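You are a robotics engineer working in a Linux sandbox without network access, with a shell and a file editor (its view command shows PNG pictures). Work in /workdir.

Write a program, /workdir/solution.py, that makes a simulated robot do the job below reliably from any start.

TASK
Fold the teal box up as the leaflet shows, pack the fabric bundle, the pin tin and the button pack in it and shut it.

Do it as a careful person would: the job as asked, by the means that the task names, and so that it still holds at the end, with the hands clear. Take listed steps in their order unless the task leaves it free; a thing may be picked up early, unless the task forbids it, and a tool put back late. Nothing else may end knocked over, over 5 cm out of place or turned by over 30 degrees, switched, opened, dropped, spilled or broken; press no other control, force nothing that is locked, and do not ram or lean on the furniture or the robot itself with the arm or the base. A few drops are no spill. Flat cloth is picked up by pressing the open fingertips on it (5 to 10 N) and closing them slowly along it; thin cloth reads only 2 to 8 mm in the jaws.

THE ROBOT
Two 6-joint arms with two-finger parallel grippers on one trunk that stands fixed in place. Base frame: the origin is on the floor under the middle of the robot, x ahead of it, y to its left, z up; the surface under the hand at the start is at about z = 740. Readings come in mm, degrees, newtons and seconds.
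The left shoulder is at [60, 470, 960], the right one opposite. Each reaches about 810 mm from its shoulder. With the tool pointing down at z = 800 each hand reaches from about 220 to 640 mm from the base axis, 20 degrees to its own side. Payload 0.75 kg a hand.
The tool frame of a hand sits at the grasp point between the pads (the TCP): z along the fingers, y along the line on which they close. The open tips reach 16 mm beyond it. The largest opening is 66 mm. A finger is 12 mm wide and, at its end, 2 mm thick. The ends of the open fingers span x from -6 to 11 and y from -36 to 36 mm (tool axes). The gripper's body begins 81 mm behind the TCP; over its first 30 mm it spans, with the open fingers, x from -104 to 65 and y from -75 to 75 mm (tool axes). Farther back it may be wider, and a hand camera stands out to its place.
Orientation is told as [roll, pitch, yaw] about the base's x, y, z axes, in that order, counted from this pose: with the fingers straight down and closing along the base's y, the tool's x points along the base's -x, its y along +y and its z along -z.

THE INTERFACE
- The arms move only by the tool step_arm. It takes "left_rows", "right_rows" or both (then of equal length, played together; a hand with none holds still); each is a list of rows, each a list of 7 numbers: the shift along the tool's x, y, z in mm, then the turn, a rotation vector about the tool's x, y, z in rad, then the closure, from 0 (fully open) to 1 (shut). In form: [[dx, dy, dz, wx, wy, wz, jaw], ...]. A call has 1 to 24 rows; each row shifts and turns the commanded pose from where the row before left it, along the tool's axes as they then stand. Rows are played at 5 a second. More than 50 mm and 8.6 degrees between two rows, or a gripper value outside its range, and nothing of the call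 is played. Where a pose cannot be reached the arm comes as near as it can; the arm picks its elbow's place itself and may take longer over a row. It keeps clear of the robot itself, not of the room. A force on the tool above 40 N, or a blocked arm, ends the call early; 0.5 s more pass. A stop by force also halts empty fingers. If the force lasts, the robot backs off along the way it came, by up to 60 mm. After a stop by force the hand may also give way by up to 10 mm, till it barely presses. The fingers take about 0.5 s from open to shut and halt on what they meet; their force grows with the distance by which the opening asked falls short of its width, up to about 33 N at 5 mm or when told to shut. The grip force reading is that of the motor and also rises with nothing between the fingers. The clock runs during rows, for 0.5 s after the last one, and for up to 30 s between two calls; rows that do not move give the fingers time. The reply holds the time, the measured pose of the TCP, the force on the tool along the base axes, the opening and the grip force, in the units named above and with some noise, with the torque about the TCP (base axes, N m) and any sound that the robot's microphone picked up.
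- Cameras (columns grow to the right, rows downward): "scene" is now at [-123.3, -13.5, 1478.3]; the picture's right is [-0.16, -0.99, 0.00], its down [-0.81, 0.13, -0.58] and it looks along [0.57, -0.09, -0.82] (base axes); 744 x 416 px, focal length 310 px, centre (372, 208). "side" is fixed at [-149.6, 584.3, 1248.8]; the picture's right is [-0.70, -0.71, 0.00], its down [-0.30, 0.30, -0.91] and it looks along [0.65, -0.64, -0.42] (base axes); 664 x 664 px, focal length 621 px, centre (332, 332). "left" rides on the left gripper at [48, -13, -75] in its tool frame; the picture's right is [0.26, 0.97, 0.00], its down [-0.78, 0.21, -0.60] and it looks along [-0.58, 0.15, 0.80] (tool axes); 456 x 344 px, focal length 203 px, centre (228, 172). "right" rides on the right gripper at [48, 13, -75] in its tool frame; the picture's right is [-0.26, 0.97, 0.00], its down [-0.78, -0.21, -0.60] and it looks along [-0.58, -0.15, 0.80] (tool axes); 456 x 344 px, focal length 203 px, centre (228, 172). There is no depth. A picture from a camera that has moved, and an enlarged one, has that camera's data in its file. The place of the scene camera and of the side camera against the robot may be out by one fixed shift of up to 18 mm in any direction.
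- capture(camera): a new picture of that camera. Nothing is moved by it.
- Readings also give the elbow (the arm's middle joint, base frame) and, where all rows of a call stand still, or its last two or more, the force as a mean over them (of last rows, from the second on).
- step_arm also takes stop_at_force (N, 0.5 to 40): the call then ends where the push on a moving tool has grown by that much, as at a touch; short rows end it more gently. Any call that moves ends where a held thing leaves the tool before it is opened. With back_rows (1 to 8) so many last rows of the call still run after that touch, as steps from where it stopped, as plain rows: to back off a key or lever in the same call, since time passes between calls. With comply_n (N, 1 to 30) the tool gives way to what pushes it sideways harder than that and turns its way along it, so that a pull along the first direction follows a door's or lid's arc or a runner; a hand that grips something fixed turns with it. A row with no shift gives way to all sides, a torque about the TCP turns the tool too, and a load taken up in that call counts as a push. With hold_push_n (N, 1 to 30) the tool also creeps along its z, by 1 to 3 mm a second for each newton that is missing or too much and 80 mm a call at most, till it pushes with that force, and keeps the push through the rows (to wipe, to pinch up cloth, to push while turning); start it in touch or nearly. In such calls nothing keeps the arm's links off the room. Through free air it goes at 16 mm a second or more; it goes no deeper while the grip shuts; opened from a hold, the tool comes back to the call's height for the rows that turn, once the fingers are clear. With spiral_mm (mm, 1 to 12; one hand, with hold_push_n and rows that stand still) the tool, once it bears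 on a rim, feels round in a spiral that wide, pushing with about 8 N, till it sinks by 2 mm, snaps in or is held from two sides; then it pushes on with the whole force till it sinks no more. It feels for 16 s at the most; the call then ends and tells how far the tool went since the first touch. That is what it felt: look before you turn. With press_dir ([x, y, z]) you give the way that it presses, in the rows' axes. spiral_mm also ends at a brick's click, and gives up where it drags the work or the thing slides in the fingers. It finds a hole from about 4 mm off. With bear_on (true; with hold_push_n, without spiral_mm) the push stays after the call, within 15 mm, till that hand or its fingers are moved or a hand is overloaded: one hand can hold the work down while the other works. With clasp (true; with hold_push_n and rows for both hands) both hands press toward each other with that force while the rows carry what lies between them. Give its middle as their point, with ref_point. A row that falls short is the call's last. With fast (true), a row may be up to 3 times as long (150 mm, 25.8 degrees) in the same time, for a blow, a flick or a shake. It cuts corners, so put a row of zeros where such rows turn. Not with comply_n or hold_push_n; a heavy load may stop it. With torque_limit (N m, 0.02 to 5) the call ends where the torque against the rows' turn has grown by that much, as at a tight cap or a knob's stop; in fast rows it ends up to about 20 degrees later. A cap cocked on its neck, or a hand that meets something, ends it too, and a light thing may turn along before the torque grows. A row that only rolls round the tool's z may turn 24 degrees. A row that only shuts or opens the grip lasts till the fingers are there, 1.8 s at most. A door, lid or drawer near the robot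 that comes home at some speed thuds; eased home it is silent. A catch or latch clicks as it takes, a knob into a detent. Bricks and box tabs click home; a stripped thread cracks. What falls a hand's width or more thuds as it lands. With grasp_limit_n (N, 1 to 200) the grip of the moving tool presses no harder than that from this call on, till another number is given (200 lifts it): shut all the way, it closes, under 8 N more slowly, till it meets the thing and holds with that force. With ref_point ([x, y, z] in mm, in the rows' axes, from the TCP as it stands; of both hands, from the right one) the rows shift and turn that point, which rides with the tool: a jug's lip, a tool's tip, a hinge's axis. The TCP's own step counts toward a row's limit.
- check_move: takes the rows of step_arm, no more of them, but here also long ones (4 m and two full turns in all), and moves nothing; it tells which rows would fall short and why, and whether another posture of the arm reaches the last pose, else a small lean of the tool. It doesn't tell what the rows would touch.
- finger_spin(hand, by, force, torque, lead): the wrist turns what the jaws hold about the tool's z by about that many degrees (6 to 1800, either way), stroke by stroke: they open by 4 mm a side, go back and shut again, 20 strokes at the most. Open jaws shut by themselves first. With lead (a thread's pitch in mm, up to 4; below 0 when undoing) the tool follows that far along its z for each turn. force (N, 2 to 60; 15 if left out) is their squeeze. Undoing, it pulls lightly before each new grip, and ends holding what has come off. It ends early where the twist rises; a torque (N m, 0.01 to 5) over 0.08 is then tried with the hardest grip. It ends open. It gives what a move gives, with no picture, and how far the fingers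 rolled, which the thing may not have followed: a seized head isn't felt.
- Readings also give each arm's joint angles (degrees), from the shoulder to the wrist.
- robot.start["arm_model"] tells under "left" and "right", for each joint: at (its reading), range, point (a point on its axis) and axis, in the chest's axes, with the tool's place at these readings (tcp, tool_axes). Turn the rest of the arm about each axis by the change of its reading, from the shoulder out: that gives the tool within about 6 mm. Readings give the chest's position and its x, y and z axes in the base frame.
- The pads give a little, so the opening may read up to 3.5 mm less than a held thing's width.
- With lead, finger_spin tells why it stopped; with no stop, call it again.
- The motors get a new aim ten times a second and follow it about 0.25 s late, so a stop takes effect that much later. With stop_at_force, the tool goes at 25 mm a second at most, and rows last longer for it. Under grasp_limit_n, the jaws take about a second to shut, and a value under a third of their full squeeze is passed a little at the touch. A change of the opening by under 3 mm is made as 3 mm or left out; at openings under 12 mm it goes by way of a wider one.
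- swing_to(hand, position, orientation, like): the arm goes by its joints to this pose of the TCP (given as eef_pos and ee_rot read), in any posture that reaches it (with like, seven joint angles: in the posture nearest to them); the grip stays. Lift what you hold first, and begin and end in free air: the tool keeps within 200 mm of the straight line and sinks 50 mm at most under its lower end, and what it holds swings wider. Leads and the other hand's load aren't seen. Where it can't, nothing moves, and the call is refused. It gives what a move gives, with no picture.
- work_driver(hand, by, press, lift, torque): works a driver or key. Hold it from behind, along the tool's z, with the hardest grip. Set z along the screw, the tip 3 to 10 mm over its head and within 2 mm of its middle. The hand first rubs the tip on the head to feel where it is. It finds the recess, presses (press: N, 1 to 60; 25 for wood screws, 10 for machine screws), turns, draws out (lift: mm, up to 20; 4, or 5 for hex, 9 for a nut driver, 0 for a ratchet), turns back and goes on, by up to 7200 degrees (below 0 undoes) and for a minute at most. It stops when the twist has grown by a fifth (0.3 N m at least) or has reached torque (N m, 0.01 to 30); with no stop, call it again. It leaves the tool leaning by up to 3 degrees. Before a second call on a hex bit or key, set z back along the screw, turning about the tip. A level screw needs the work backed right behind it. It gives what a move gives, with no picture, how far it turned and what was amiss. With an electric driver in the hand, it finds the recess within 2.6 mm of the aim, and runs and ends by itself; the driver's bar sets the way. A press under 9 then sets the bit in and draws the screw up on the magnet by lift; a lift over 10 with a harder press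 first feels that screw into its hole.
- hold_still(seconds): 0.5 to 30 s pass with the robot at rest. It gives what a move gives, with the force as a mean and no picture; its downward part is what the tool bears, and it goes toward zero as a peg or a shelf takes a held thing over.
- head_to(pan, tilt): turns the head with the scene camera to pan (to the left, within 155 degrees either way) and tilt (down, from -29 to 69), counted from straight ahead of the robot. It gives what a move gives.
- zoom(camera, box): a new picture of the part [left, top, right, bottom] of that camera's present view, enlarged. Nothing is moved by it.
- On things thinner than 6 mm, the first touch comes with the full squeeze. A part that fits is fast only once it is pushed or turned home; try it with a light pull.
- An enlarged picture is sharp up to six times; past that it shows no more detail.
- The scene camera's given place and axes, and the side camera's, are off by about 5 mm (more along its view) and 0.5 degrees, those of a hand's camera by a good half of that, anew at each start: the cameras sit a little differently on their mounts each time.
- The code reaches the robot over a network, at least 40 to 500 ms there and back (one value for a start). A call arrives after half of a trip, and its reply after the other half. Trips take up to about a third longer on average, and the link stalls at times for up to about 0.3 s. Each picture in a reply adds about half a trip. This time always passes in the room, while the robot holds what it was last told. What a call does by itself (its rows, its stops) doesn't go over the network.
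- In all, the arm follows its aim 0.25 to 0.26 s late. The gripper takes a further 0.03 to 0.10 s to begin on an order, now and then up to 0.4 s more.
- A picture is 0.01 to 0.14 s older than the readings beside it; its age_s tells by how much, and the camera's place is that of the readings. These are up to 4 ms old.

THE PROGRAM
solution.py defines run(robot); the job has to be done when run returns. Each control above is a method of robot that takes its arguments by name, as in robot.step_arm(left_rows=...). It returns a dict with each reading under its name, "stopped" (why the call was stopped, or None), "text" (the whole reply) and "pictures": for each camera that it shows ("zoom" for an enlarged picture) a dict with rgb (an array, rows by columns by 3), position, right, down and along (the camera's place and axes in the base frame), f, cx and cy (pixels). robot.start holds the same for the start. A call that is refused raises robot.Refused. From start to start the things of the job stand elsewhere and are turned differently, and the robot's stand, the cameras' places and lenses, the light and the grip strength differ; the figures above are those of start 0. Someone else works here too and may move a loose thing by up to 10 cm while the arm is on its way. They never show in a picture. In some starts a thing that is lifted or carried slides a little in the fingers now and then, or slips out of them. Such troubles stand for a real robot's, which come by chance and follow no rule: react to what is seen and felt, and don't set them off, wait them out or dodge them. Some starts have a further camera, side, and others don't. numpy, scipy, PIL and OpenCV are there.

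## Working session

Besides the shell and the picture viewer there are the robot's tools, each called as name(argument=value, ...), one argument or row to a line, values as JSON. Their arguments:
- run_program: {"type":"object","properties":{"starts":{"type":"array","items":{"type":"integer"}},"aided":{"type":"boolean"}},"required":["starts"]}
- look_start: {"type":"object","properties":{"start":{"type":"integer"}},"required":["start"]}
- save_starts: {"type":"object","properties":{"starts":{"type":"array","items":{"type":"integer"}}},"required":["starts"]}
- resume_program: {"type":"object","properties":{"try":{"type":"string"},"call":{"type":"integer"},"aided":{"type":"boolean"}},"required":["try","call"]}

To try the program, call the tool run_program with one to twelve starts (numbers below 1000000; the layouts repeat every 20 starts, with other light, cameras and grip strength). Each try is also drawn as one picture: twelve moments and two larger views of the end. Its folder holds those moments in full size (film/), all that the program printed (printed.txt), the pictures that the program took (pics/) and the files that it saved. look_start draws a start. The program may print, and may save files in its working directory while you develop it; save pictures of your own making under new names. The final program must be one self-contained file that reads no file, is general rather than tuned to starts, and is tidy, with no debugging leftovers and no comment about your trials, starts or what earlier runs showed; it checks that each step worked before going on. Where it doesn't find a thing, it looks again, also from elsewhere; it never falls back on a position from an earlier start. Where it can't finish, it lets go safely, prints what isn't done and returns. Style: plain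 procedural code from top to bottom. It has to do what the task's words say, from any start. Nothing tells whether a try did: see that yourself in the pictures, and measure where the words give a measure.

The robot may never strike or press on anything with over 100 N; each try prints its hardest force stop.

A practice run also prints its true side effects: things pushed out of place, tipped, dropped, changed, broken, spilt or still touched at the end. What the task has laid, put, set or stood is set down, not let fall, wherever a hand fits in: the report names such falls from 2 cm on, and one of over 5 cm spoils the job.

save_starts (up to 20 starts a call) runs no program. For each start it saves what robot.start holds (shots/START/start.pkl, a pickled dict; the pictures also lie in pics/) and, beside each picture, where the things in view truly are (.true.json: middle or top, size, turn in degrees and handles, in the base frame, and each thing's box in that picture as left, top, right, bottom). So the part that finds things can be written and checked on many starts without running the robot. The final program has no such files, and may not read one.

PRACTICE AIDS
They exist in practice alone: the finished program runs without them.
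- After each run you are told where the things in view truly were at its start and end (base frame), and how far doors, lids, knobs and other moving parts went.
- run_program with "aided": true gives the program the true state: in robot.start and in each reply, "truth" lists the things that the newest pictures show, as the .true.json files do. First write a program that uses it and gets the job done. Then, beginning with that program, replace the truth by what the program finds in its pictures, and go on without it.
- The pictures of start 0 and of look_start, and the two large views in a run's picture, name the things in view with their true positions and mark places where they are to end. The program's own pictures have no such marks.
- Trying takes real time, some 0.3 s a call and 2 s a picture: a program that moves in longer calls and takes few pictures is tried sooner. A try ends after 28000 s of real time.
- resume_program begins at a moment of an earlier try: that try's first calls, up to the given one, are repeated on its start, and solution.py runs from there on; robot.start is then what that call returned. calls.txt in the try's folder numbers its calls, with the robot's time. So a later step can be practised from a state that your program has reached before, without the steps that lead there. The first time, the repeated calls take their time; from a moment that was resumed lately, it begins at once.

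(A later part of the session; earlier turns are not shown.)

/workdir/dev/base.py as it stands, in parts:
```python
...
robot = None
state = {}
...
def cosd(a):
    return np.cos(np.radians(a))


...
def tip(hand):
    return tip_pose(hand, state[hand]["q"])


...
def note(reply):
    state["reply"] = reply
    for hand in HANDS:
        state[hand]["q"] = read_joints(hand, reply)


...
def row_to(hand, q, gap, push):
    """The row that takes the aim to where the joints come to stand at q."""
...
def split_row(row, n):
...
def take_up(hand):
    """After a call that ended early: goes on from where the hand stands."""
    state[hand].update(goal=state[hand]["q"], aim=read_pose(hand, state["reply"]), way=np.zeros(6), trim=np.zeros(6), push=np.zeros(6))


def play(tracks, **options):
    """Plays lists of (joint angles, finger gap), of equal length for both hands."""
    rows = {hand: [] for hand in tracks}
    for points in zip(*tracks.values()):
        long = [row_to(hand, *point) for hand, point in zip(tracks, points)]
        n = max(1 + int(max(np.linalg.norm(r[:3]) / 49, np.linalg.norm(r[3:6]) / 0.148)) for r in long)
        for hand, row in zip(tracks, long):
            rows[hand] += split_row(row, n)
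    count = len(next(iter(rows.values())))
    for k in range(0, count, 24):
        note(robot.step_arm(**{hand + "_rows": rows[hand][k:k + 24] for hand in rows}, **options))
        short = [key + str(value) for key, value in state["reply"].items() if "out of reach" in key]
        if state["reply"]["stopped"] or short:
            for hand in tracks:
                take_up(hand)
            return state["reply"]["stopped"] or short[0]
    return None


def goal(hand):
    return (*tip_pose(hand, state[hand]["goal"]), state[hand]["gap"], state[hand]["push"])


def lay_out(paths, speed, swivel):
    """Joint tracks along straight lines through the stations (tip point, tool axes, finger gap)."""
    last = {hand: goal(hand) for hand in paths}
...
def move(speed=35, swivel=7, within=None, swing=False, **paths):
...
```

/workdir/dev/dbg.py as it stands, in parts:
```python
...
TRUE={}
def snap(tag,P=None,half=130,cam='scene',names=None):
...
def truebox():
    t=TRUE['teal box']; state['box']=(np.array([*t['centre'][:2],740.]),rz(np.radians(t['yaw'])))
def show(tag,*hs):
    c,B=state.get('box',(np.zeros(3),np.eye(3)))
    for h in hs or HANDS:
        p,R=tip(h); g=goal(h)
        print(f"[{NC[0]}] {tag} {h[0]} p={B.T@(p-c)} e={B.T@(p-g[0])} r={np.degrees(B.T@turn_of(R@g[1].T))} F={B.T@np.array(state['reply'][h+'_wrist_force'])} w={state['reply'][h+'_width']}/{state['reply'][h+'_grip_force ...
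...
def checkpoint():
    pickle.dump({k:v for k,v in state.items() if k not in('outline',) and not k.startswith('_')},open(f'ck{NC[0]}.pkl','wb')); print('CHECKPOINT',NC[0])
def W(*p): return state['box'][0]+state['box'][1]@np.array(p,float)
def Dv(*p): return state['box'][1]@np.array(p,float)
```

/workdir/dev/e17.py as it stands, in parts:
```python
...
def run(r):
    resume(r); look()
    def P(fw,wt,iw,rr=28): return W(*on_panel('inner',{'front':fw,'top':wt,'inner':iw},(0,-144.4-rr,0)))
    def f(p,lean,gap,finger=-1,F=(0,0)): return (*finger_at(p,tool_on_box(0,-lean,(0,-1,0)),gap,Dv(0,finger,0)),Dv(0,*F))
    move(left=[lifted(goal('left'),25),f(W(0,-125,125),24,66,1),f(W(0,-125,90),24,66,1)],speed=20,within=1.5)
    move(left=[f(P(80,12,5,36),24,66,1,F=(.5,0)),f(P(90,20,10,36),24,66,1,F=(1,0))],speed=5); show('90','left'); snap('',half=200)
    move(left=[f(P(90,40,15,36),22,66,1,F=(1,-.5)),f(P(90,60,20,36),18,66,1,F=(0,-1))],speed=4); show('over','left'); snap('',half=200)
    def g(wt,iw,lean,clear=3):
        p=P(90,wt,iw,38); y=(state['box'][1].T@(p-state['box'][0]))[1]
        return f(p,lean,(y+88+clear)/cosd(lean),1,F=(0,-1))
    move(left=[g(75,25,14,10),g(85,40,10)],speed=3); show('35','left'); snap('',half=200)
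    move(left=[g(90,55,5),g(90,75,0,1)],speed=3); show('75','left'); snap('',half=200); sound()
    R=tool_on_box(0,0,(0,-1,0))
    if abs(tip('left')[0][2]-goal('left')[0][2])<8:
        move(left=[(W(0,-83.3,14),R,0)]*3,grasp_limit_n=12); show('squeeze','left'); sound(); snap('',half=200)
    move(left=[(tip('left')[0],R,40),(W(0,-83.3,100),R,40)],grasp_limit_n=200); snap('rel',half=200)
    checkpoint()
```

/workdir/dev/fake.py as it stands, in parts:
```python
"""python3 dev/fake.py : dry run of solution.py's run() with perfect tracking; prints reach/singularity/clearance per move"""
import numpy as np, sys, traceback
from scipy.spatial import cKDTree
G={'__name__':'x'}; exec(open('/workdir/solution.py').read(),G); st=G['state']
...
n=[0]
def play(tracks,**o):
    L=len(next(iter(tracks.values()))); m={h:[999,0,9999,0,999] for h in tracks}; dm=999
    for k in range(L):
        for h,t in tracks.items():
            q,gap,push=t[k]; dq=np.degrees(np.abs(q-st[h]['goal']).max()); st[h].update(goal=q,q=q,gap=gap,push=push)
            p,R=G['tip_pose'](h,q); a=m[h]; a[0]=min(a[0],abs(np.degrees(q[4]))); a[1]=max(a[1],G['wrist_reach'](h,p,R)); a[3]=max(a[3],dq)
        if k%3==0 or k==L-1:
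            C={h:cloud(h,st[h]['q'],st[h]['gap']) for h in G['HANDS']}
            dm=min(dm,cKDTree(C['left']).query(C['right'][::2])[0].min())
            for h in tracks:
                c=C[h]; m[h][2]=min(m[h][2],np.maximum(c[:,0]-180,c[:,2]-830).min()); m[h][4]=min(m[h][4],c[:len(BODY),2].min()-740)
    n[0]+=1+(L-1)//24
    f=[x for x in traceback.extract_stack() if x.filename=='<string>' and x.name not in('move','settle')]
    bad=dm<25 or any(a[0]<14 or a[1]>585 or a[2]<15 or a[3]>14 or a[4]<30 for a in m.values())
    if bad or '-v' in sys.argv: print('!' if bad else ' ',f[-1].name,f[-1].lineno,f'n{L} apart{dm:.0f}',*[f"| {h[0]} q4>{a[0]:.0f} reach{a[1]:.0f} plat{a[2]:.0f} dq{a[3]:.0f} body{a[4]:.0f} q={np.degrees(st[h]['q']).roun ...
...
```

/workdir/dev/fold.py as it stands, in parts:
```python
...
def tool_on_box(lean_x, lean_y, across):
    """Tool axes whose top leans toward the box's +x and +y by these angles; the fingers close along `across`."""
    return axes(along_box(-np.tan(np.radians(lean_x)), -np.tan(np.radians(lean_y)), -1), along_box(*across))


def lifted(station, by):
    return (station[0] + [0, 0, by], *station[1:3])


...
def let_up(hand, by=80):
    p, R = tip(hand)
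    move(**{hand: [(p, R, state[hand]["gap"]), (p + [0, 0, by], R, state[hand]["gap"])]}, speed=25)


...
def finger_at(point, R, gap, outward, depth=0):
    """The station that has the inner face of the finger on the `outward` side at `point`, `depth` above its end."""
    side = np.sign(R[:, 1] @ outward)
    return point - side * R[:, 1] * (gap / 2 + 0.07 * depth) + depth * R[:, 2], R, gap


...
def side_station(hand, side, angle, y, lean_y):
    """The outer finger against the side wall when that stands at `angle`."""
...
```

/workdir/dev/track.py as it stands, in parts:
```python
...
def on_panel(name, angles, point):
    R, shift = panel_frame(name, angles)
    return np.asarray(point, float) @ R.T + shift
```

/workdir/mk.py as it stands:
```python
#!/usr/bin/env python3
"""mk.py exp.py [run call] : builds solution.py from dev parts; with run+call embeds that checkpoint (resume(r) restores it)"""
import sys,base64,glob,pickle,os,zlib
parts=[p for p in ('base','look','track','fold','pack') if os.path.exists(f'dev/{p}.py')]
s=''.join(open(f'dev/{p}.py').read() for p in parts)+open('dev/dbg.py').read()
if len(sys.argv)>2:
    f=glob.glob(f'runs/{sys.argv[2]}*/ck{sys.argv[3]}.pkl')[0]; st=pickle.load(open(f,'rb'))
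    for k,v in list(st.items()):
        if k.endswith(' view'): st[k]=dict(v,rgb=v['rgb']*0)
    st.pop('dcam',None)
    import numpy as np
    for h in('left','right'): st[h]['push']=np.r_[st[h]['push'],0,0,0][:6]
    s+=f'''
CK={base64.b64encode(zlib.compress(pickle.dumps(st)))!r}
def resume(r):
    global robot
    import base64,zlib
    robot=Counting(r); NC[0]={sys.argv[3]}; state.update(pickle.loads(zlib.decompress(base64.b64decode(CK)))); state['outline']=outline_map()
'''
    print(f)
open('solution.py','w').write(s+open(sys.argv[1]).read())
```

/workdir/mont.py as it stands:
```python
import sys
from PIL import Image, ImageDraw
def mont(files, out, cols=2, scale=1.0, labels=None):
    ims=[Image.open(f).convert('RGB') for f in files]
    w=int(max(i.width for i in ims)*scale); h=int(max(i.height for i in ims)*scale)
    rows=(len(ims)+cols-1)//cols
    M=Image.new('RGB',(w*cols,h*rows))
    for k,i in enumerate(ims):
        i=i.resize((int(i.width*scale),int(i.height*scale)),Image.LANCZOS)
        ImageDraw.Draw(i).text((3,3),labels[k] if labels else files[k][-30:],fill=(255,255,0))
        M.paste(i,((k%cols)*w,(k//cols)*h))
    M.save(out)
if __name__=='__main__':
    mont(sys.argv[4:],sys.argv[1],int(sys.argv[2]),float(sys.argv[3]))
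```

resume_program(
  try="029_start7",
  call=298,
  aided=true,
)

```text
start 7: the program ran to its end; ended at 593 s after 18 calls; force stops 0; side effects: kit box inner is still touched; kit box right side is still touched; picture: runs/030_start7/film.png
truly, at the start (base frame, mm): teal box middle [336.0, -103.0, 741.0], turned -126.0 degrees; fabric bundle middle [247.0, 299.0, 749.0], turned 159.0 degrees; teal box inside top [337.0, -104.0, 743.0], turned -126.0 degrees; pin tin middle [349.0, 299.0, 749.0], turned 171.0 degrees; button pack middle [464.0, 263.0, 749.0], turned 75.0 degrees; teal box front wall middle [245.0, -37.0, 741.0], turned to -0.0 degrees (shut 90.0, open 0.0); teal box left front ear middle [308.0, 50.0, 741.0], turned to -0.0 degrees (shut 90.0, open 0.0); teal box wall top middle [222.0, -20.0, 741.0], turned to -0.0 degrees (shut 90.0, open 0.0); teal box inner wall middle [199.0, -3.0, 741.0], turned to -0.0 degrees (shut 90.0, open 0.0); teal box left side middle [399.0, -17.0, 741.0], turned to -0.0 degrees (shut 90.0, open 0.0); teal box right front ear middle [182.0, -123.0, 741.0], turned to -0.0 degrees (shut 90.0, open 0.0); teal box right side middle [272.0, -190.0, 741.0], turned to -0.0 degrees (shut 90.0, open 0.0); teal box back wall middle [426.0, -169.0, 741.0], turned to -0.0 degrees (shut 90.0, open 0.0); teal box left back ear middle [489.0, -83.0, 741.0], turned to 0.0 degrees (shut 90.0, open 0.0); thread cone middle [595.0, 615.0, 771.0], turned -90.0 degrees; teal box right back ear middle [362.0, -255.0, 741.0], turned to 0.0 degrees (shut 90.0, open 0.0)
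truly, at the end (base frame, mm): teal box middle [410.0, -27.0, 741.0], turned -159.0 degrees; fabric bundle middle [247.0, 299.0, 749.0], turned 159.0 degrees; teal box inside top [411.0, -28.0, 743.0], turned -159.0 degrees; pin tin middle [349.0, 299.0, 749.0], turned 171.0 degrees; button pack middle [464.0, 263.0, 749.0], turned 75.0 degrees; teal box inner wall middle [372.0, 72.0, 821.0], turned to 4.6 degrees (shut 90.0, open 0.0); teal box right side middle [334.0, -56.0, 767.0], turned to 90.0 degrees (shut 90.0, open 0.0); teal box right back ear middle [391.0, -127.0, 767.0], turned to 81.8 degrees (shut 90.0, open 0.0); teal box wall top middle [373.0, 71.0, 793.0], turned to 13.3 degrees (shut 90.0, open 0.0); teal box front wall middle [376.0, 62.0, 766.0], turned to 70.3 degrees (shut 90.0, open 0.0); teal box left front ear middle [434.0, 74.0, 772.0], turned to 84.5 degrees (shut 90.0, open 0.0); teal box right front ear middle [331.0, 33.0, 767.0], turned to 88.5 degrees (shut 90.0, open 0.0); teal box back wall middle [450.0, -132.0, 741.0], turned to 0.0 degrees (shut 90.0, open 0.0); teal box left back ear middle [496.0, -87.0, 772.0], turned to 81.3 degrees (shut 90.0, open 0.0); teal box left side middle [491.0, 4.0, 767.0], turned to 78.5 degrees (shut 90.0, open 0.0); teal box right lid wing middle [399.0, -269.0, 742.0], turned to 1.3 degrees (shut 90.0, open 0.0)
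truly, parts that move: teal box front wall turns from 90 (shut) to 0 (open) degrees: -0 at the start, -0 to 87.8 on the way, 70.3 at the end; teal box left front ear turns from 90 (shut) to 0 (open) degrees: -0 at the start, -0 to 89.1 on the way, 84.5 at the end; teal box wall top turns from 90 (shut) to 0 (open) degrees: -0 at the start, -0.9 to 23.3 on the way, 13.3 at the end; teal box inner wall turns from 90 (shut) to 0 (open) degrees: -0 at the start, -3.2 to 9.1 on the way, 4.6 at the end; teal box left side turns from 90 (shut) to 0 (open) degrees: -0 at the start, -0 to 92 on the way, 78.5 at the end; teal box right front ear turns from 90 (shut) to 0 (open) degrees: -0 at the start, -0 to 90.4 on the way, 88.5 at the end; teal box right side turns from 90 (shut) to 0 (open) degrees: -0 at the start, -0 to 90.4 on the way, 90 at the end; teal box back wall turns from 90 (shut) to 0 (open) degrees: -0 at the start, -0 to 0.4 on the way, 0 at the end
[300] : box [409.0, -26.0, 742.0] y-159.0 t0 IW=4 RS=90 RBE=82 WT=13 FW=72 LFE=85 RFE=89 LS=80 LBE=81 RLW=1
[305] 90 l p=[  1.5 -98.2  75.4] e=[ 1.5 -0.4 -2. ] r=[-0.   0.1  0.3] F=[  3.5 -12.    0.2] w=66.0/0.2
[306] : box [408.0, -25.0, 742.0] y-158.0 t0 IW=4 WT=12 RS=90 RBE=82 FW=53 LFE=81 RFE=87 LBE=81 LS=80 RLW=1
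[307] over l p=[  0.4 -82.   47.8] e=[ 0.4 -4.9 -5.8] r=[-0.7  0.1  0.1] F=[  3.8 -13.5   2.2] w=66.0/0.2
[308] : box [408.0, -25.0, 741.0] y-158.0 t0 WT=12 IW=4 FW=59 RS=90 RBE=82 LFE=82 RFE=88 LS=79 LBE=81 RLW=1
[309] 35 l p=[ -0.2 -75.4  22.3] e=[-0.2 -5.9 -6.6] r=[-0.8 -0.1  0.2] F=[  4.3 -15.8   2.6] w=43.8/0.6
[310] : box [408.0, -25.0, 741.0] y-158.0 t0 FW=71 WT=12 RS=90 RBE=82 IW=4 LFE=85 RFE=88 LS=79 LBE=81 RLW=1
[311] 75 l p=[ -1.8 -81.5  19.1] e=[-1.8 -2.6  2.8] r=[0.  0.1 0.2] F=[  3.2 -16.8  10.9] w=20.5/1.2
[312] : box [409.0, -26.0, 741.0] y-159.0 t0 FW=82 WT=5 RS=90 RBE=82 LFE=88 RFE=89 LS=79 LBE=81 RLW=1
    [] []
[313] squeeze l p=[ -3.  -85.8  19.4] e=[-3.  -2.5  5.4] r=[-0.3  0.3  0. ] F=[-3.1  6.4  2. ] w=2.5/13.1
    [] []
[314] : box [410.0, -27.0, 741.0] y-159.0 t0 FW=88 RS=90 RBE=82 IW=-3 LFE=89 RFE=90 LS=79 LBE=81 RLW=1
[316] rel: box [410.0, -27.0, 741.0] y-159.0 t0 IW=5 RS=90 RBE=82 WT=13 FW=70 LFE=84 RFE=88 LBE=81 LS=78 RLW=1
CHECKPOINT 316
```

```bash
cd /workdir; tail -22 runs/030_start7/calls.txt | cut -c1-150; python3 mont.py /tmp/m.png 2 1.0 $(ls runs/030_start7/pics/*zoom*.png | tail -7 | head -4)
```

```text
295 571.5 s step_arm
296 571.5 s zoom
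297 573.0 s step_arm
298 573.1 s zoom
299 573.3 s capture
300 573.4 s zoom
301 575.8 s step_arm
302 576.8 s step_arm
303 577.8 s step_arm
304 578.8 s step_arm
305 581.7 s step_arm
306 581.8 s zoom
307 584.2 s step_arm
308 584.3 s zoom
309 586.9 s step_arm
310 587.0 s zoom
311 589.0 s step_arm
312 589.1 s zoom
313 590.7 s step_arm
314 590.9 s zoom
315 592.4 s step_arm
316 592.7 s zoom
```

View /tmp/m.png

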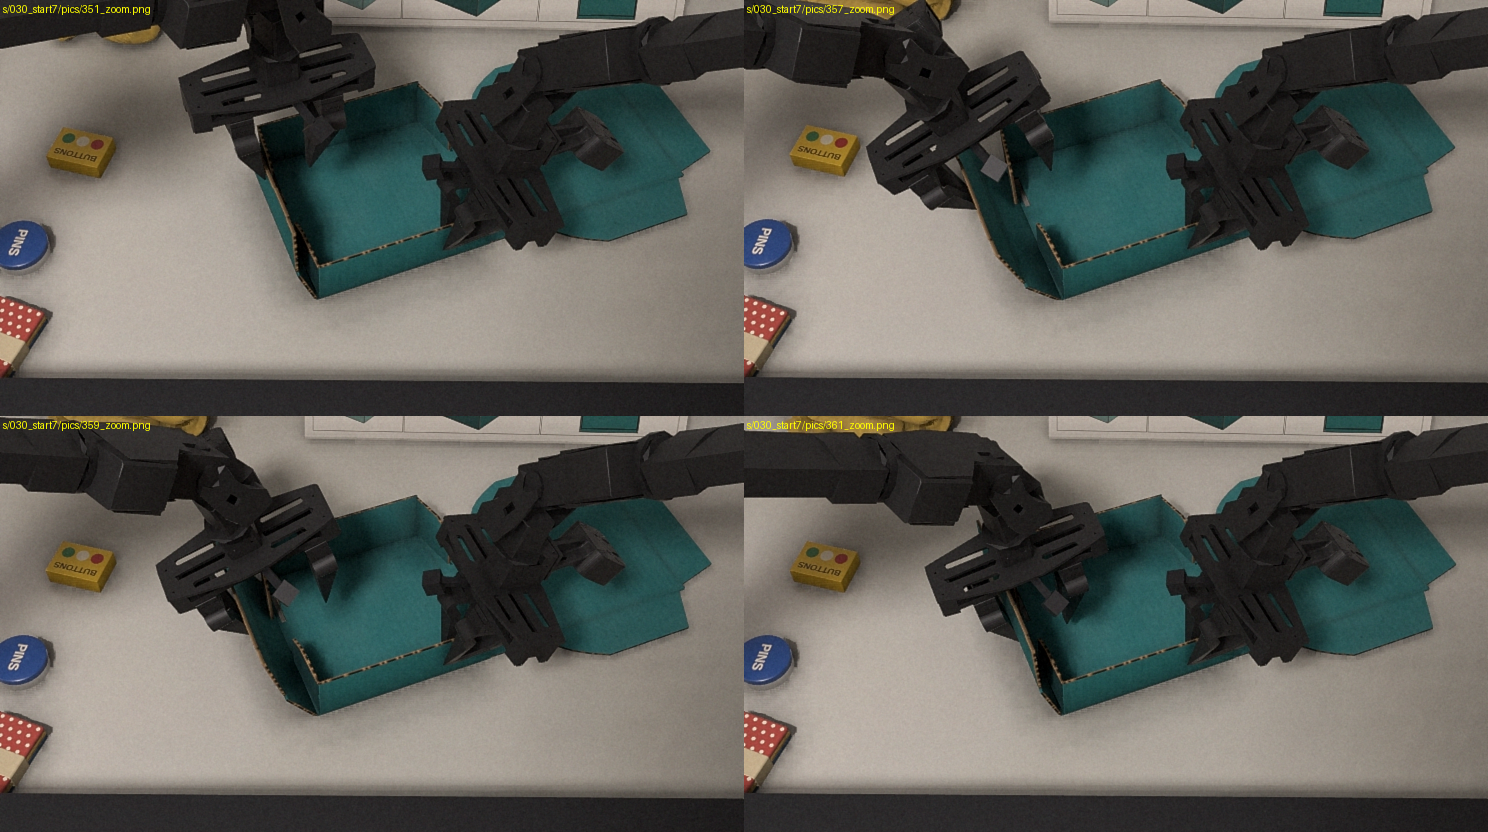

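```bash
cd /workdir; python3 - <<'E'
s=open('dev/e17.py').read()
s=s.replace("""    move(left=[lifted(goal('left'),25),f(W(0,-125,125),24,66,1),f(W(0,-125,90),24,66,1)],speed=20,within=1.5)
    move(left=[f(P(80,12,5,36)""","""    move(left=[lifted(goal('left'),30),f(W(0,-185,125),24,66,1),f(W(0,-180,65),24,66,1)],speed=20,within=1.5); snap('out',half=200)
    move(left=[f(P(45,12,5,36),24,66,1,F=(.5,0)),f(P(62,12,5,36),24,66,1,F=(.5,0)),f(P(80,12,5,36)""")
open('dev/e17.py','w').write(s)
E
python3 mk.py dev/e17.py 029_start7 298 && python3 dev/fake.py
```

```text
runs/029_start7/ck298.pkl
calls 8
```

resume_program(
  try="029_start7",
  call=298,
  aided=true,
)

```text
start 7: the program ran to its end; ended at 592 s after 15 calls; force stops 0; side effects: kit box right side is still touched; picture: runs/031_start7/film.png
truly, at the start (base frame, mm): teal box middle [336.0, -103.0, 741.0], turned -126.0 degrees; fabric bundle middle [247.0, 299.0, 749.0], turned 159.0 degrees; teal box inside top [337.0, -104.0, 743.0], turned -126.0 degrees; pin tin middle [349.0, 299.0, 749.0], turned 171.0 degrees; button pack middle [464.0, 263.0, 749.0], turned 75.0 degrees; teal box front wall middle [245.0, -37.0, 741.0], turned to -0.0 degrees (shut 90.0, open 0.0); teal box left front ear middle [308.0, 50.0, 741.0], turned to -0.0 degrees (shut 90.0, open 0.0); teal box wall top middle [222.0, -20.0, 741.0], turned to -0.0 degrees (shut 90.0, open 0.0); teal box inner wall middle [199.0, -3.0, 741.0], turned to -0.0 degrees (shut 90.0, open 0.0); teal box left side middle [399.0, -17.0, 741.0], turned to -0.0 degrees (shut 90.0, open 0.0); teal box right front ear middle [182.0, -123.0, 741.0], turned to -0.0 degrees (shut 90.0, open 0.0); teal box right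 side middle [272.0, -190.0, 741.0], turned to -0.0 degrees (shut 90.0, open 0.0); teal box back wall middle [426.0, -169.0, 741.0], turned to -0.0 degrees (shut 90.0, open 0.0); teal box left back ear middle [489.0, -83.0, 741.0], turned to 0.0 degrees (shut 90.0, open 0.0); thread cone middle [595.0, 615.0, 771.0], turned -90.0 degrees; teal box right back ear middle [362.0, -255.0, 741.0], turned to 0.0 degrees (shut 90.0, open 0.0)
truly, at the end (base frame, mm): teal box middle [406.0, -23.0, 742.0], turned -157.0 degrees; fabric bundle middle [247.0, 299.0, 749.0], turned 159.0 degrees; teal box inside top [407.0, -24.0, 743.0], turned -157.0 degrees; pin tin middle [349.0, 299.0, 749.0], turned 171.0 degrees; button pack middle [464.0, 263.0, 749.0], turned 75.0 degrees; teal box right side middle [331.0, -54.0, 767.0], turned to 89.5 degrees (shut 90.0, open 0.0); teal box right back ear middle [390.0, -124.0, 767.0], turned to 81.8 degrees (shut 90.0, open 0.0); teal box inner wall middle [365.0, 75.0, 808.0], turned to 57.0 degrees (shut 90.0, open 0.0); teal box wall top middle [360.0, 88.0, 785.0], turned to 17.9 degrees (shut 90.0, open 0.0); teal box front wall middle [367.0, 72.0, 762.0], turned to 51.1 degrees (shut 90.0, open 0.0); teal box left front ear middle [424.0, 79.0, 770.0], turned to 81.9 degrees (shut 90.0, open 0.0); teal box right front ear middle [325.0, 35.0, 767.0], turned to 86.9 degrees (shut 90.0, open 0.0); teal box back wall middle [449.0, -126.0, 742.0], turned to 0.1 degrees (shut 90.0, open 0.0); teal box left back ear middle [492.0, -82.0, 770.0], turned to 81.3 degrees (shut 90.0, open 0.0); teal box left side middle [484.0, 10.0, 767.0], turned to 83.3 degrees (shut 90.0, open 0.0); teal box right lid wing middle [402.0, -265.0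, 742.0], turned to 1.3 degrees (shut 90.0, open 0.0)
truly, parts that move: teal box front wall turns from 90 (shut) to 0 (open) degrees: -0 at the start, -0 to 90.7 on the way, 51.1 at the end; teal box left front ear turns from 90 (shut) to 0 (open) degrees: -0 at the start, -0 to 95.6 on the way, 81.9 at the end; teal box wall top turns from 90 (shut) to 0 (open) degrees: -0 at the start, -0 to 37.3 on the way, 17.9 at the end; teal box inner wall turns from 90 (shut) to 0 (open) degrees: -0 at the start, -0 to 111.8 on the way, 57 at the end; teal box left side turns from 90 (shut) to 0 (open) degrees: -0 at the start, -0 to 84.9 on the way, 83.3 at the end; teal box right front ear turns from 90 (shut) to 0 (open) degrees: -0 at the start, -0 to 93.6 on the way, 86.9 at the end; teal box right side turns from 90 (shut) to 0 (open) degrees: -0 at the start, -0 to 90.1 on the way, 89.5 at the end; teal box back wall turns from 90 (shut) to 0 (open) degrees: -0 at the start, -0 to 0.4 on the way, 0.1 at the end
[300] : box [409.0, -26.0, 742.0] y-159.0 t0 IW=4 RS=90 RBE=82 WT=13 FW=72 LFE=85 RFE=89 LS=80 LBE=81 RLW=1
[302] out: box [408.0, -25.0, 742.0] y-158.0 t0 RS=90 RBE=82 IW=4 WT=12 FW=43 RFE=86 LFE=81 LBE=81 LS=80 RLW=1
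[304] 90 l p=[  0.  -99.4  75.3] e=[ 0.  -1.7 -2.1] r=[-0.3 -0.1  0.2] F=[  3.  -13.4   1.5] w=65.8/0.1
[305] : box [408.0, -25.0, 742.0] y-158.0 t0 IW=9 WT=23 RS=90 RBE=82 FW=90 LFE=93 RFE=90 LBE=81 LS=79 RLW=1
[306] over l p=[ -1.1 -80.3  52.4] e=[-1.1 -3.2 -1.1] r=[-0.1  0.2  0.1] F=[  3.6 -15.8   4.7] w=65.8/0.1
[307] : box [409.0, -25.0, 741.0] y-159.0 t0 WT=37 IW=47 FW=91 RS=90 RBE=82 LFE=96 RFE=94 LS=80 LBE=81 RLW=1
[308] 35 l p=[ -1.1 -68.3  33. ] e=[-1.1  1.2  4. ] r=[0.5 0.3 0. ] F=[  4.1 -11.5   6.5] w=44.0/0.9
[309] : box [409.0, -25.0, 741.0] y-159.0 t0 IW=89 WT=34 FW=90 RS=90 RBE=82 LFE=92 RFE=90 LS=83 LBE=81 RLW=1
[310] 75 l p=[ -1.1 -75.2  27.2] e=[-1.1  3.6 10.8] r=[1.3 0.3 0.1] F=[  4.  -13.1  13.3] w=26.5/27.5
[311] : box [409.0, -25.0, 741.0] y-159.0 t0 IW=112 WT=36 FW=89 RS=90 RBE=82 LFE=90 RFE=90 LS=85 LBE=81 RLW=1
    [] []
[313] rel: box [406.0, -23.0, 742.0] y-157.0 t0 RS=90 RBE=82 IW=57 WT=18 FW=51 LFE=82 RFE=87 LBE=81 LS=83 RLW=1
CHECKPOINT 313
```

```bash
cd /workdir
cat > dev/e18.py <<'E'
def look(tag=''):
    snap(tag,half=200); truebox()
def sound(): print('   ',[l[-80:] for l in state['reply']['text'].split('\n') if any(w in l.lower() for w in('sound','click','hear','micro'))],[k for k in state['reply'] if not k.startswith(('left','right','chest','head','t','pic','stop'))])
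def run(r):
    resume(r)
    def P(fw,wt,iw,rr=28): return W(*on_panel('inner',{'front':fw,'top':wt,'inner':iw},(0,-144.4-rr,0)))
    def f(p,lean,gap,finger=-1,F=(0,0)): return (*finger_at(p,tool_on_box(0,-lean,(0,-1,0)),gap,Dv(0,finger,0)),Dv(0,*F))
    p,R=tip('right')
    move(right=[(p,R,0),(p,R,36),(p,R,36),(p+[0,0,60],R,36)],grasp_limit_n=200,left=[lifted(goal('left'),40),f(W(0,-160,135),24,66,1)],speed=20); look('free')
    Rr=tool_on_box(0,8,(-1,0,0))
    move(right=[(W(0,90,80),Rr,66),(W(0,90,58),Rr,66)],within=1); show('above','right'); snap('',half=200)
    move(right=[(W(0,90,50),Rr,66),(W(0,90,42),Rr,53,Dv(0,0,-3)),(W(0,90,42),Rr,53,Dv(0,0,-14))],speed=3); show('ears','right'); look()
    checkpoint()
    move(left=[f(W(0,-160,75),24,66,1)],speed=20,within=1.5)
    move(left=[f(P(55,18,57,36),24,66,1,F=(.5,0)),f(P(72,22,57,36),24,66,1,F=(.5,0)),f(P(90,35,60,36),20,66,1,F=(.5,-.5))],speed=4); show('90','left'); snap('',half=200)
    def g(wt,iw,lean,clear=3):
        p=P(90,wt,iw,38); y=(state['box'][1].T@(p-state['box'][0]))[1]
        return f(p,lean,(y+88+clear)/cosd(lean),1,F=(0,-1))
    move(left=[g(55,60,12,6),g(60,65,10)],speed=3); show('35','left'); snap('',half=200)
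    move(left=[g(70,75,5),g(80,85,0,1)],speed=3); show('75','left'); snap('',half=200); sound()
    R=tool_on_box(0,0,(0,-1,0))
    if abs(tip('left')[0][2]-goal('left')[0][2])<8:
        move(left=[(W(0,-83.3,16),R,0)]*3,grasp_limit_n=20); show('squeeze','left'); sound(); snap('',half=200)
    move(left=[(tip('left')[0],R,40),(W(0,-83.3,100),R,40)],grasp_limit_n=200); snap('rel',half=200)
    checkpoint()
E
python3 mk.py dev/e18.py 031_start7 313 && python3 dev/fake.py -v
```

```text
runs/031_start7/ck313.pkl
  run 846 n14 apart61 | r q4>44 reach451 plat99 dq2 body84 q=[44 29 95 23 52 99] | l q4>32 reach543 plat96 dq12 body180 q=[-43  10 119 -20  32 -47]
  run 848 n5 apart175 | r q4>56 reach519 plat128 dq8 body147 q=[ 39  42  74  10  63 105]
  run 849 n9 apart199 | r q4>61 reach516 plat186 dq0 body131 q=[ 39  44  74  10  61 105]
  run 851 n5 apart198 | l q4>22 reach354 plat80 dq3 body120 q=[-43  18 121 -29  22 -36]
  run 852 n32 apart82 | l q4>22 reach462 plat81 dq1 body111 q=[-50  36  92 -11  35 -60]
  run 856 n6 apart54 | l q4>38 reach504 plat124 dq3 body112 q=[-52  43  79  -4  49 -68]
  run 857 n7 apart44 | l q4>51 reach530 plat132 dq2 body113 q=[-53  49  69   0  63 -71]
  run 860 n3 apart49 | l q4>62 reach526 plat133 dq2 body113 q=[-52  48  70   0  62 -71]
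  run 861 n4 apart49 | l q4>62 reach535 plat133 dq4 body113 q=[-52  41  67   0  72 -71]
calls 10
```

resume_program(
  try="031_start7",
  call=313,
  aided=true,
)

```text
start 7: the program ran to its end; ended at 621 s after 23 calls; force stops 0; side effects: kit box left back ear is still touched; kit box right back ear is still touched; picture: runs/032_start7/film.png
truly, at the start (base frame, mm): teal box middle [336.0, -103.0, 741.0], turned -126.0 degrees; fabric bundle middle [247.0, 299.0, 749.0], turned 159.0 degrees; teal box inside top [337.0, -104.0, 743.0], turned -126.0 degrees; pin tin middle [349.0, 299.0, 749.0], turned 171.0 degrees; button pack middle [464.0, 263.0, 749.0], turned 75.0 degrees; teal box front wall middle [245.0, -37.0, 741.0], turned to -0.0 degrees (shut 90.0, open 0.0); teal box left front ear middle [308.0, 50.0, 741.0], turned to -0.0 degrees (shut 90.0, open 0.0); teal box wall top middle [222.0, -20.0, 741.0], turned to -0.0 degrees (shut 90.0, open 0.0); teal box inner wall middle [199.0, -3.0, 741.0], turned to -0.0 degrees (shut 90.0, open 0.0); teal box left side middle [399.0, -17.0, 741.0], turned to -0.0 degrees (shut 90.0, open 0.0); teal box right front ear middle [182.0, -123.0, 741.0], turned to -0.0 degrees (shut 90.0, open 0.0); teal box right side middle [272.0, -190.0, 741.0], turned to -0.0 degrees (shut 90.0, open 0.0); teal box back wall middle [426.0, -169.0, 741.0], turned to -0.0 degrees (shut 90.0, open 0.0); teal box left back ear middle [489.0, -83.0, 741.0], turned to 0.0 degrees (shut 90.0, open 0.0); thread cone middle [595.0, 615.0, 771.0], turned -90.0 degrees; teal box right back ear middle [362.0, -255.0, 741.0], turned to 0.0 degrees (shut 90.0, open 0.0)
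truly, at the end (base frame, mm): teal box middle [408.0, -17.0, 743.0], turned -158.0 degrees; fabric bundle middle [247.0, 299.0, 749.0], turned 159.0 degrees; teal box inside top [408.0, -18.0, 744.0], turned -158.0 degrees; pin tin middle [349.0, 299.0, 749.0], turned 171.0 degrees; button pack middle [464.0, 263.0, 749.0], turned 75.0 degrees; teal box inner wall middle [371.0, 75.0, 806.0], turned to 70.4 degrees (shut 90.0, open 0.0); teal box back wall middle [450.0, -121.0, 741.0], turned to 0.9 degrees (shut 90.0, open 0.0); teal box left back ear middle [494.0, -84.0, 766.0], turned to 67.3 degrees (shut 90.0, open 0.0); teal box right back ear middle [391.0, -126.0, 768.0], turned to 66.9 degrees (shut 90.0, open 0.0); teal box wall top middle [363.0, 93.0, 788.0], turned to 21.3 degrees (shut 90.0, open 0.0); teal box front wall middle [370.0, 78.0, 765.0], turned to 51.7 degrees (shut 90.0, open 0.0); teal box right front ear middle [327.0, 42.0, 771.0], turned to 86.0 degrees (shut 90.0, open 0.0); teal box left front ear middle [424.0, 80.0, 769.0], turned to 88.6 degrees (shut 90.0, open 0.0); teal box lid middle [490.0, -220.0, 741.0], turned to 0.0 degrees (shut 90.0, open 0.0); teal box left side middle [483.0, 13.0, 768.0], turned to 91.9 degrees (shut 90.0, open 0.0); teal box right side middle [332.0, -48.0, 768.0], turned to 88.3 degrees (shut 90.0, open 0.0)
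truly, parts that move: teal box front wall turns from 90 (shut) to 0 (open) degrees: -0 at the start, -0 to 90.7 on the way, 51.7 at the end; teal box left front ear turns from 90 (shut) to 0 (open) degrees: -0 at the start, -0 to 95.6 on the way, 88.6 at the end; teal box wall top turns from 90 (shut) to 0 (open) degrees: -0 at the start, -0 to 47.1 on the way, 21.3 at the end; teal box inner wall turns from 90 (shut) to 0 (open) degrees: -0 at the start, -0 to 126.7 on the way, 70.4 at the end; teal box left side turns from 90 (shut) to 0 (open) degrees: -0 at the start, -0 to 92 on the way, 91.9 at the end; teal box right front ear turns from 90 (shut) to 0 (open) degrees: -0 at the start, -0 to 93.6 on the way, 86 at the end; teal box right side turns from 90 (shut) to 0 (open) degrees: -0 at the start, -0 to 90.1 on the way, 88.3 at the end; teal box back wall turns from 90 (shut) to 0 (open) degrees: -0 at the start, -0 to 1 on the way, 0.9 at the end
[316] free: box [408.0, -21.0, 742.0] y-158.0 t0 RBE=82 RS=81 IW=57 WT=18 FW=51 RFE=82 LFE=82 LBE=81 LS=83 RLW=1
[321] above r p=[-0.2 90.1 58.6] e=[-0.2  0.1  0.6] r=[0.  0.1 0.1] F=[-13.4  -4.   -5.2] w=66.0/0.0
[322] : box [408.0, -21.0, 742.0] y-158.0 t0 RBE=82 LBE=81 IW=57 WT=18 RS=81 LS=83 FW=51 LFE=82 RFE=82
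[323] ears r p=[ -2.  100.7  40.3] e=[-2.  10.7 -1.7] r=[2.1 0.5 0.5] F=[-7.6  0.6 19.3] w=50.8/0.0
[324] : box [408.0, -21.0, 743.0] y-158.0 t1 LBE=70 RBE=70 IW=57 WT=18 LS=92 RS=87 FW=50 LFE=88 RFE=85
CHECKPOINT 324
[327] 90 l p=[  0.2 -79.8  41.9] e=[ 0.2 -1.9 -3.3] r=[-0.   0.2  0.2] F=[  3.3 -12.4   4. ] w=65.8/0.0
[328] : box [408.0, -20.0, 742.0] y-158.0 t0 WT=25 IW=81 FW=86 LFE=90 RFE=89 LBE=69 RBE=70 LS=92 RS=87
[329] 35 l p=[ -0.6 -72.1  29.1] e=[-0.6 -2.1 -2.6] r=[-0.1  0.2  0.2] F=[  3.7 -11.6   4.5] w=43.5/0.9
[330] : box [408.0, -20.0, 741.0] y-158.0 t0 IW=102 WT=30 FW=85 LFE=90 RFE=89 LBE=69 RBE=69 LS=92 RS=88
[331] 75 l p=[  0.  -79.9  16.5] e=[ 0. -1. -1.] r=[-0.2  0.1  0.1] F=[ 2.2 -5.5  4.9] w=19.2/4.5
[332] : box [408.0, -19.0, 741.0] y-158.0 t0 IW=127 FW=90 WT=37 LFE=90 RFE=90 LBE=68 RBE=68 LS=92 RS=88
    [] []
[333] squeeze l p=[  0.  -83.4  16.1] e=[ 0.  -0.1  0.1] r=[0.3 0.4 0.2] F=[-5.4 18.2 -3.3] w=12.2/15.6
    [] []
[334] : box [408.0, -19.0, 742.0] y-158.0 t0 IW=126 FW=91 WT=47 LFE=90 RFE=90 LBE=68 RBE=68 LS=92 RS=88
[336] rel: box [408.0, -17.0, 743.0] y-158.0 t1 IW=70 LBE=67 RBE=67 WT=21 FW=52 RFE=86 LFE=89 LS=92 RS=88
CHECKPOINT 336
```

```bash
cd /workdir
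cat >> dev/dbg.py <<'E'
def look(tag=''):
    snap(tag,half=200); truebox()
def sound(): print('   snd',[l[-80:] for l in state['reply']['text'].split('\n') if any(w in l.lower() for w in('sound','click','hear','micro'))],{k:v for k,v in state['reply'].items() if not k.startswith(('left','right','chest','head','t','pic','stop'))})
def ang(n): return TRUE['teal box '+n]['now']
E
cat > dev/e19.py <<'E'
def run(r):
    resume(r); look()
    def P(fw,wt,iw,rr=28): return W(*on_panel('inner',{'front':fw,'top':wt,'inner':iw},(0,-144.4-rr,0)))
    def f(p,lean,gap,finger=-1,F=(0,0)): return (*finger_at(p,tool_on_box(0,-lean,(0,-1,0)),gap,Dv(0,finger,0)),Dv(0,*F))
    move(left=lifted(goal("left"),80))
    for side in (1,-1):
        S=lambda a: side_station('left',side,a,-45,-22)
        wide=finger_at(W(side*104,-45,35),S(90)[1],44,Dv(side,0,0))
        move(left=lifted(wide,50),swing=side>0,within=3)
        move(left=[wide,S(90),S(97),S(97)],speed=8); show('nudge','left'); snap('',half=200)
        move(left=[wide,lifted(wide,50)],speed=20)
    move(left=f(W(0,-204,90),24,50),swing=True); move(left=f(W(0,-204,8),24,50),within=1)
    move(left=f(W(0,-202,2),24,50,F=(0,-1)),speed=4)
    move(left=[f(W(0,-186,2),24,50),f(W(0,-174,10),24,50,F=(.5,.5)),f(P(10,25,10),24,50,F=(.5,.5))],speed=3)
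    move(left=[f(P(30,20,10),24,50,F=(.5,.5)),f(P(60,20,10),24,50,F=(.7,0)),f(P(89,25,8),24,50,F=(.7,0))],speed=6); snap('up',half=200)
    note(robot.hold_still(seconds=4))
    move(left=[f(P(60,20,10)+[0,0,10],24,50),f(W(0,-170,130),24,66),f(W(0,-190,125),24,66,1),f(W(0,-180,55),24,66,1)],speed=20); let_up('right',80); look('free')
    Rr=tool_on_box(0,6,(-1,0,0))
    move(right=[(W(0,89,80),Rr,66),(W(0,89,58),Rr,66)],within=1)
    move(right=[(W(0,89,50),Rr,66),(W(0,89,42),Rr,53,Dv(0,0,-3)),(W(0,89,42),Rr,53,Dv(0,-.6,-12))],speed=3); show('ears','right'); look()
    checkpoint()
    rr=18
    move(left=[f(P(45,13,5,rr),24,66,1,F=(.5,0)),f(P(62,15,5,rr),24,66,1,F=(.7,0)),f(P(80,18,6,rr),24,66,1,F=(1,0)),f(P(90,25,8,rr),24,66,1,F=(1.2,-.3))],speed=5); show('90','left'); snap('',half=200)
    move(left=[f(P(90,45,10,rr),22,66,1,F=(1,-1)),f(P(90,65,12,rr),20,66,1,F=(.5,-1.5))],speed=3); show('65','left'); snap('',half=200)
    move(left=[f(P(90,88,15,rr+2),16,66,1,F=(0,-2))],speed=3); show('88','left'); snap('',half=200)
    def g(wt,iw,lean,rr,clear=3):
        p=P(90,wt,iw,rr); y=(state['box'][1].T@(p-state['box'][0]))[1]
        return f(p,lean,(y+88+clear)/cosd(lean),1,F=(0,-1))
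    move(left=[g(90,30,12,24,14),g(90,45,8,30,5)],speed=3); show('45','left'); snap('',half=200)
    move(left=[g(90,60,4,34),g(90,75,0,36,1)],speed=3); show('75','left'); snap('',half=200); sound()
    R=tool_on_box(0,0,(0,-1,0))
    if abs(tip('left')[0][2]-goal('left')[0][2])<8:
        move(left=[(W(0,-83.3,15),R,0)]*2+[(W(0,-83.3,12),R,0)]*2,grasp_limit_n=20); show('squeeze','left'); sound(); snap('',half=200)
    move(left=[(tip('left')[0],R,40),(W(0,-83.3,100),R,40)],grasp_limit_n=200); snap('rel',half=200)
    checkpoint()
E
python3 mk.py dev/e19.py 027_start7 256 && python3 dev/fake.py
```

```text
runs/027_start7/ck256.pkl
calls 23
```

resume_program(
  try="027_start7",
  call=256,
  aided=true,
)

```text
start 7: the program crashed; ended at 574 s after 39 calls; force stops 0; side effects: kit box front is still touched; kit box inner is still touched; kit box left back ear is still touched; kit box right back ear is still touched; picture: runs/033_start7/film.png
truly, at the start (base frame, mm): teal box middle [336.0, -103.0, 741.0], turned -126.0 degrees; fabric bundle middle [247.0, 299.0, 749.0], turned 159.0 degrees; teal box inside top [337.0, -104.0, 743.0], turned -126.0 degrees; pin tin middle [349.0, 299.0, 749.0], turned 171.0 degrees; button pack middle [464.0, 263.0, 749.0], turned 75.0 degrees; teal box front wall middle [245.0, -37.0, 741.0], turned to -0.0 degrees (shut 90.0, open 0.0); teal box left front ear middle [308.0, 50.0, 741.0], turned to -0.0 degrees (shut 90.0, open 0.0); teal box wall top middle [222.0, -20.0, 741.0], turned to -0.0 degrees (shut 90.0, open 0.0); teal box inner wall middle [199.0, -3.0, 741.0], turned to -0.0 degrees (shut 90.0, open 0.0); teal box left side middle [399.0, -17.0, 741.0], turned to -0.0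 degrees (shut 90.0, open 0.0); teal box right front ear middle [182.0, -123.0, 741.0], turned to -0.0 degrees (shut 90.0, open 0.0); teal box right side middle [272.0, -190.0, 741.0], turned to -0.0 degrees (shut 90.0, open 0.0); teal box back wall middle [426.0, -169.0, 741.0], turned to -0.0 degrees (shut 90.0, open 0.0); teal box left back ear middle [489.0, -83.0, 741.0], turned to 0.0 degrees (shut 90.0, open 0.0); thread cone middle [595.0, 615.0, 771.0], turned -90.0 degrees; teal box right back ear middle [362.0, -255.0, 741.0], turned to 0.0 degrees (shut 90.0, open 0.0)
truly, at the end (base frame, mm): teal box middle [409.0, -24.0, 741.0], turned -159.0 degrees; fabric bundle middle [247.0, 299.0, 749.0], turned 159.0 degrees; teal box inside top [409.0, -26.0, 743.0], turned -159.0 degrees; pin tin middle [349.0, 299.0, 749.0], turned 171.0 degrees; button pack middle [464.0, 263.0, 749.0], turned 75.0 degrees; teal box inner wall middle [383.0, 41.0, 772.0], turned to 84.8 degrees (shut 90.0, open 0.0); teal box wall top middle [378.0, 54.0, 794.0], turned to 70.4 degrees (shut 90.0, open 0.0); teal box front wall middle [377.0, 57.0, 767.0], turned to 89.7 degrees (shut 90.0, open 0.0); teal box left front ear middle [426.0, 72.0, 766.0], turned to 89.6 degrees (shut 90.0, open 0.0); teal box back wall middle [449.0, -129.0, 742.0], turned to 0.0 degrees (shut 90.0, open 0.0); teal box right front ear middle [329.0, 33.0, 768.0], turned to 91.2 degrees (shut 90.0, open 0.0); teal box left back ear middle [494.0, -92.0, 766.0], turned to 67.1 degrees (shut 90.0, open 0.0); teal box right back ear middle [390.0, -132.0, 768.0], turned to 67.3 degrees (shut 90.0, open 0.0); teal box left side middle [484.0, 5.0, 767.0], turned to 91.7 degrees (shut 90.0, open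 0.0); teal box right side middle [332.0, -54.0, 767.0], turned to 87.5 degrees (shut 90.0, open 0.0); teal box lid middle [488.0, -229.0, 742.0], turned to -0.0 degrees (shut 90.0, open 0.0)
truly, parts that move: teal box front wall turns from 90 (shut) to 0 (open) degrees: -0 at the start, -0 to 90.9 on the way, 89.7 at the end; teal box left front ear turns from 90 (shut) to 0 (open) degrees: -0 at the start, -0 to 92.9 on the way, 89.6 at the end; teal box wall top turns from 90 (shut) to 0 (open) degrees: -0 at the start, -0 to 70.6 on the way, 70.4 at the end; teal box inner wall turns from 90 (shut) to 0 (open) degrees: -0 at the start, -0 to 84.8 on the way, 84.8 at the end; teal box left side turns from 90 (shut) to 0 (open) degrees: -0 at the start, -0 to 92 on the way, 91.7 at the end; teal box right front ear turns from 90 (shut) to 0 (open) degrees: -0 at the start, -0 to 96.7 on the way, 91.2 at the end; teal box right side turns from 90 (shut) to 0 (open) degrees: -0 at the start, -0 to 87.5 on the way, 87.5 at the end; teal box back wall turns from 90 (shut) to 0 (open) degrees: -0 at the start, -0 to 0.1 on the way, 0 at the end
[258] : box [411.0, -29.0, 741.0] y-159.0 t0 IW=2 LBE=82 RBE=82 WT=11 LS=76 RS=73 RFE=82 LFE=81
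[262] nudge l p=[ 67.6 -48.6  35.9] e=[ 3.6 -2.7 -2.8] r=[-0.5  0.5 -0.7] F=[  8.1 -11.7   5.7] w=30.5/3.3
[263] : box [411.0, -28.0, 741.0] y-159.0 t0 RFE=82 RS=87 RBE=82 LBE=82 LS=76 WT=11 LFE=81 IW=2
[267] nudge l p=[-66.5 -47.4  36.1] e=[-2.5 -1.5 -2.6] r=[0.1 0.  0. ] F=[-13.3  16.8  -6.5] w=31.2/3.1
[268] : box [410.0, -28.0, 741.0] y-159.0 t0 LFE=81 LS=92 LBE=82 RBE=82 RS=81 WT=11 RFE=82 IW=2
[275] up: box [409.0, -28.0, 741.0] y-159.0 t0 IW=8 WT=21 RBE=82 LBE=82 FW=91 LFE=93 RFE=93 RS=79 LS=81
[279] free: box [409.0, -28.0, 742.0] y-159.0 t0 IW=4 RBE=82 LBE=82 WT=13 FW=50 RS=79 LS=81 LFE=81 RFE=82
[285] ears r p=[-1.2 92.2 42.7] e=[-1.2  3.2  0.7] r=[1.  0.1 0.2] F=[ 2.8  3.7 18.4] w=49.8/0.1
[286] : box [409.0, -27.0, 742.0] y-159.0 t0 RBE=77 LBE=77 IW=4 WT=13 FW=49 LS=88 RS=84 LFE=86 RFE=82
CHECKPOINT 286
[287] 90 l p=[  -0.9 -107.    61.1] e=[-0.9 -1.6 -0.1] r=[-0.  -0.3  0.2] F=[  4.2 -14.6   3.5] w=65.5/0.1
[288] : box [409.0, -27.0, 742.0] y-159.0 t0 WT=24 IW=8 FW=90 RBE=75 LBE=75 LFE=90 RFE=91 LS=89 RS=85
[289] 65 l p=[ -1.  -96.6  51.4] e=[-1.  -2.2  1.7] r=[-0. -0.  0.] F=[  3.9 -15.    7.4] w=65.8/0.0
[290] : box [409.0, -27.0, 741.0] y-159.0 t0 WT=59 FW=91 IW=13 RBE=75 LBE=75 LFE=91 RFE=95 LS=89 RS=85
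[291] 88 l p=[ -2.  -92.6  46.1] e=[-2.  -0.7  5.3] r=[ 0.5  0.1 -0. ] F=[  4.4 -15.2   9.6] w=65.8/0.1
[292] : box [409.0, -27.0, 741.0] y-159.0 t0 WT=70 FW=91 IW=23 LFE=91 RBE=74 LBE=74 RFE=97 LS=90 RS=86
[293] 45 l p=[ -1.8 -73.6  36.7] e=[-1.8  1.8  6.6] r=[0.7 0.1 0.2] F=[  2.  -11.2   6.9] w=35.5/0.0
[294] : box [409.0, -26.0, 741.0] y-159.0 t0 WT=71 IW=56 FW=90 LFE=90 RFE=94 LBE=72 RBE=72 LS=91 RS=87
Traceback (most recent call last):
  File "solution.py", line 871, in run
    move(left=[g(90,60,4,34),g(90,75,0,36,1)],speed=3); show('75','left'); snap('',half=200); sound()
    ~~~~^^^^^^^^^^^^^^^^^^^^^^^^^^^^^^^^^^^^^^^^^^^^^^
  File "solution.py", line 322, in move
    raise Trouble(stopped)
<run_path>.Trouble: stopped in row 4 (left hand): the held thing left the tool; the commanded pose is now the measured one
```

```bash
cd /workdir; python3 - <<'E'
s=open('dev/base.py').read()
old=s[s.index("def play(tracks"):s.index("def goal(hand)")]
new='''def play(tracks, **options):
    """Plays lists of (joint angles, finger gap, push), of equal length for both hands; returns why it ended early."""
    rows, owner = {hand: [] for hand in tracks}, []
    for index, points in enumerate(zip(*tracks.values())):
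        long = [row_to(hand, *point) for hand, point in zip(tracks, points)]
        n = max(1 + int(max(np.linalg.norm(r[:3]) / 49, np.linalg.norm(r[3:6]) / 0.148)) for r in long)
        owner += [index] * n
        for hand, row in zip(tracks, long):
            rows[hand] += split_row(row, n)
    for k in range(0, len(owner), 24):
        note(robot.step_arm(**{hand + "_rows": rows[hand][k:k + 24] for hand in rows}, **options))
        short = [key + str(value) for key, value in state["reply"].items() if "out of reach" in key]
        stopped = state["reply"]["stopped"] or (short[0] if short else None)
        if stopped:
            for hand in tracks:
                take_up(hand)
            row = re.search(r"row (\\d+)", stopped)
            if "left the tool" in stopped and not state.get("carrying"):
                rest = owner[min(k + int(row.group(1)), len(owner) - 1)] if row else owner[-1]
                return play({hand: track[rest:] for hand, track in tracks.items()}, **options)
            return stopped
    return None


'''
s=s.replace(old,new).replace("import numpy as np\n","import re\n\nimport numpy as np\n",1)
open('dev/base.py','w').write(s)
s=open('dev/e19.py').read()
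a=s.index("    move(left=lifted(goal"); b=s.index("    rr=18")
open('dev/e20.py','w').write((s[:a]+s[b:]).replace("resume(r); look()","resume(r)"))
E
python3 mk.py dev/e20.py 033_start7 286 && python3 dev/fake.py
```

```text
runs/033_start7/ck286.pkl
calls 7
```

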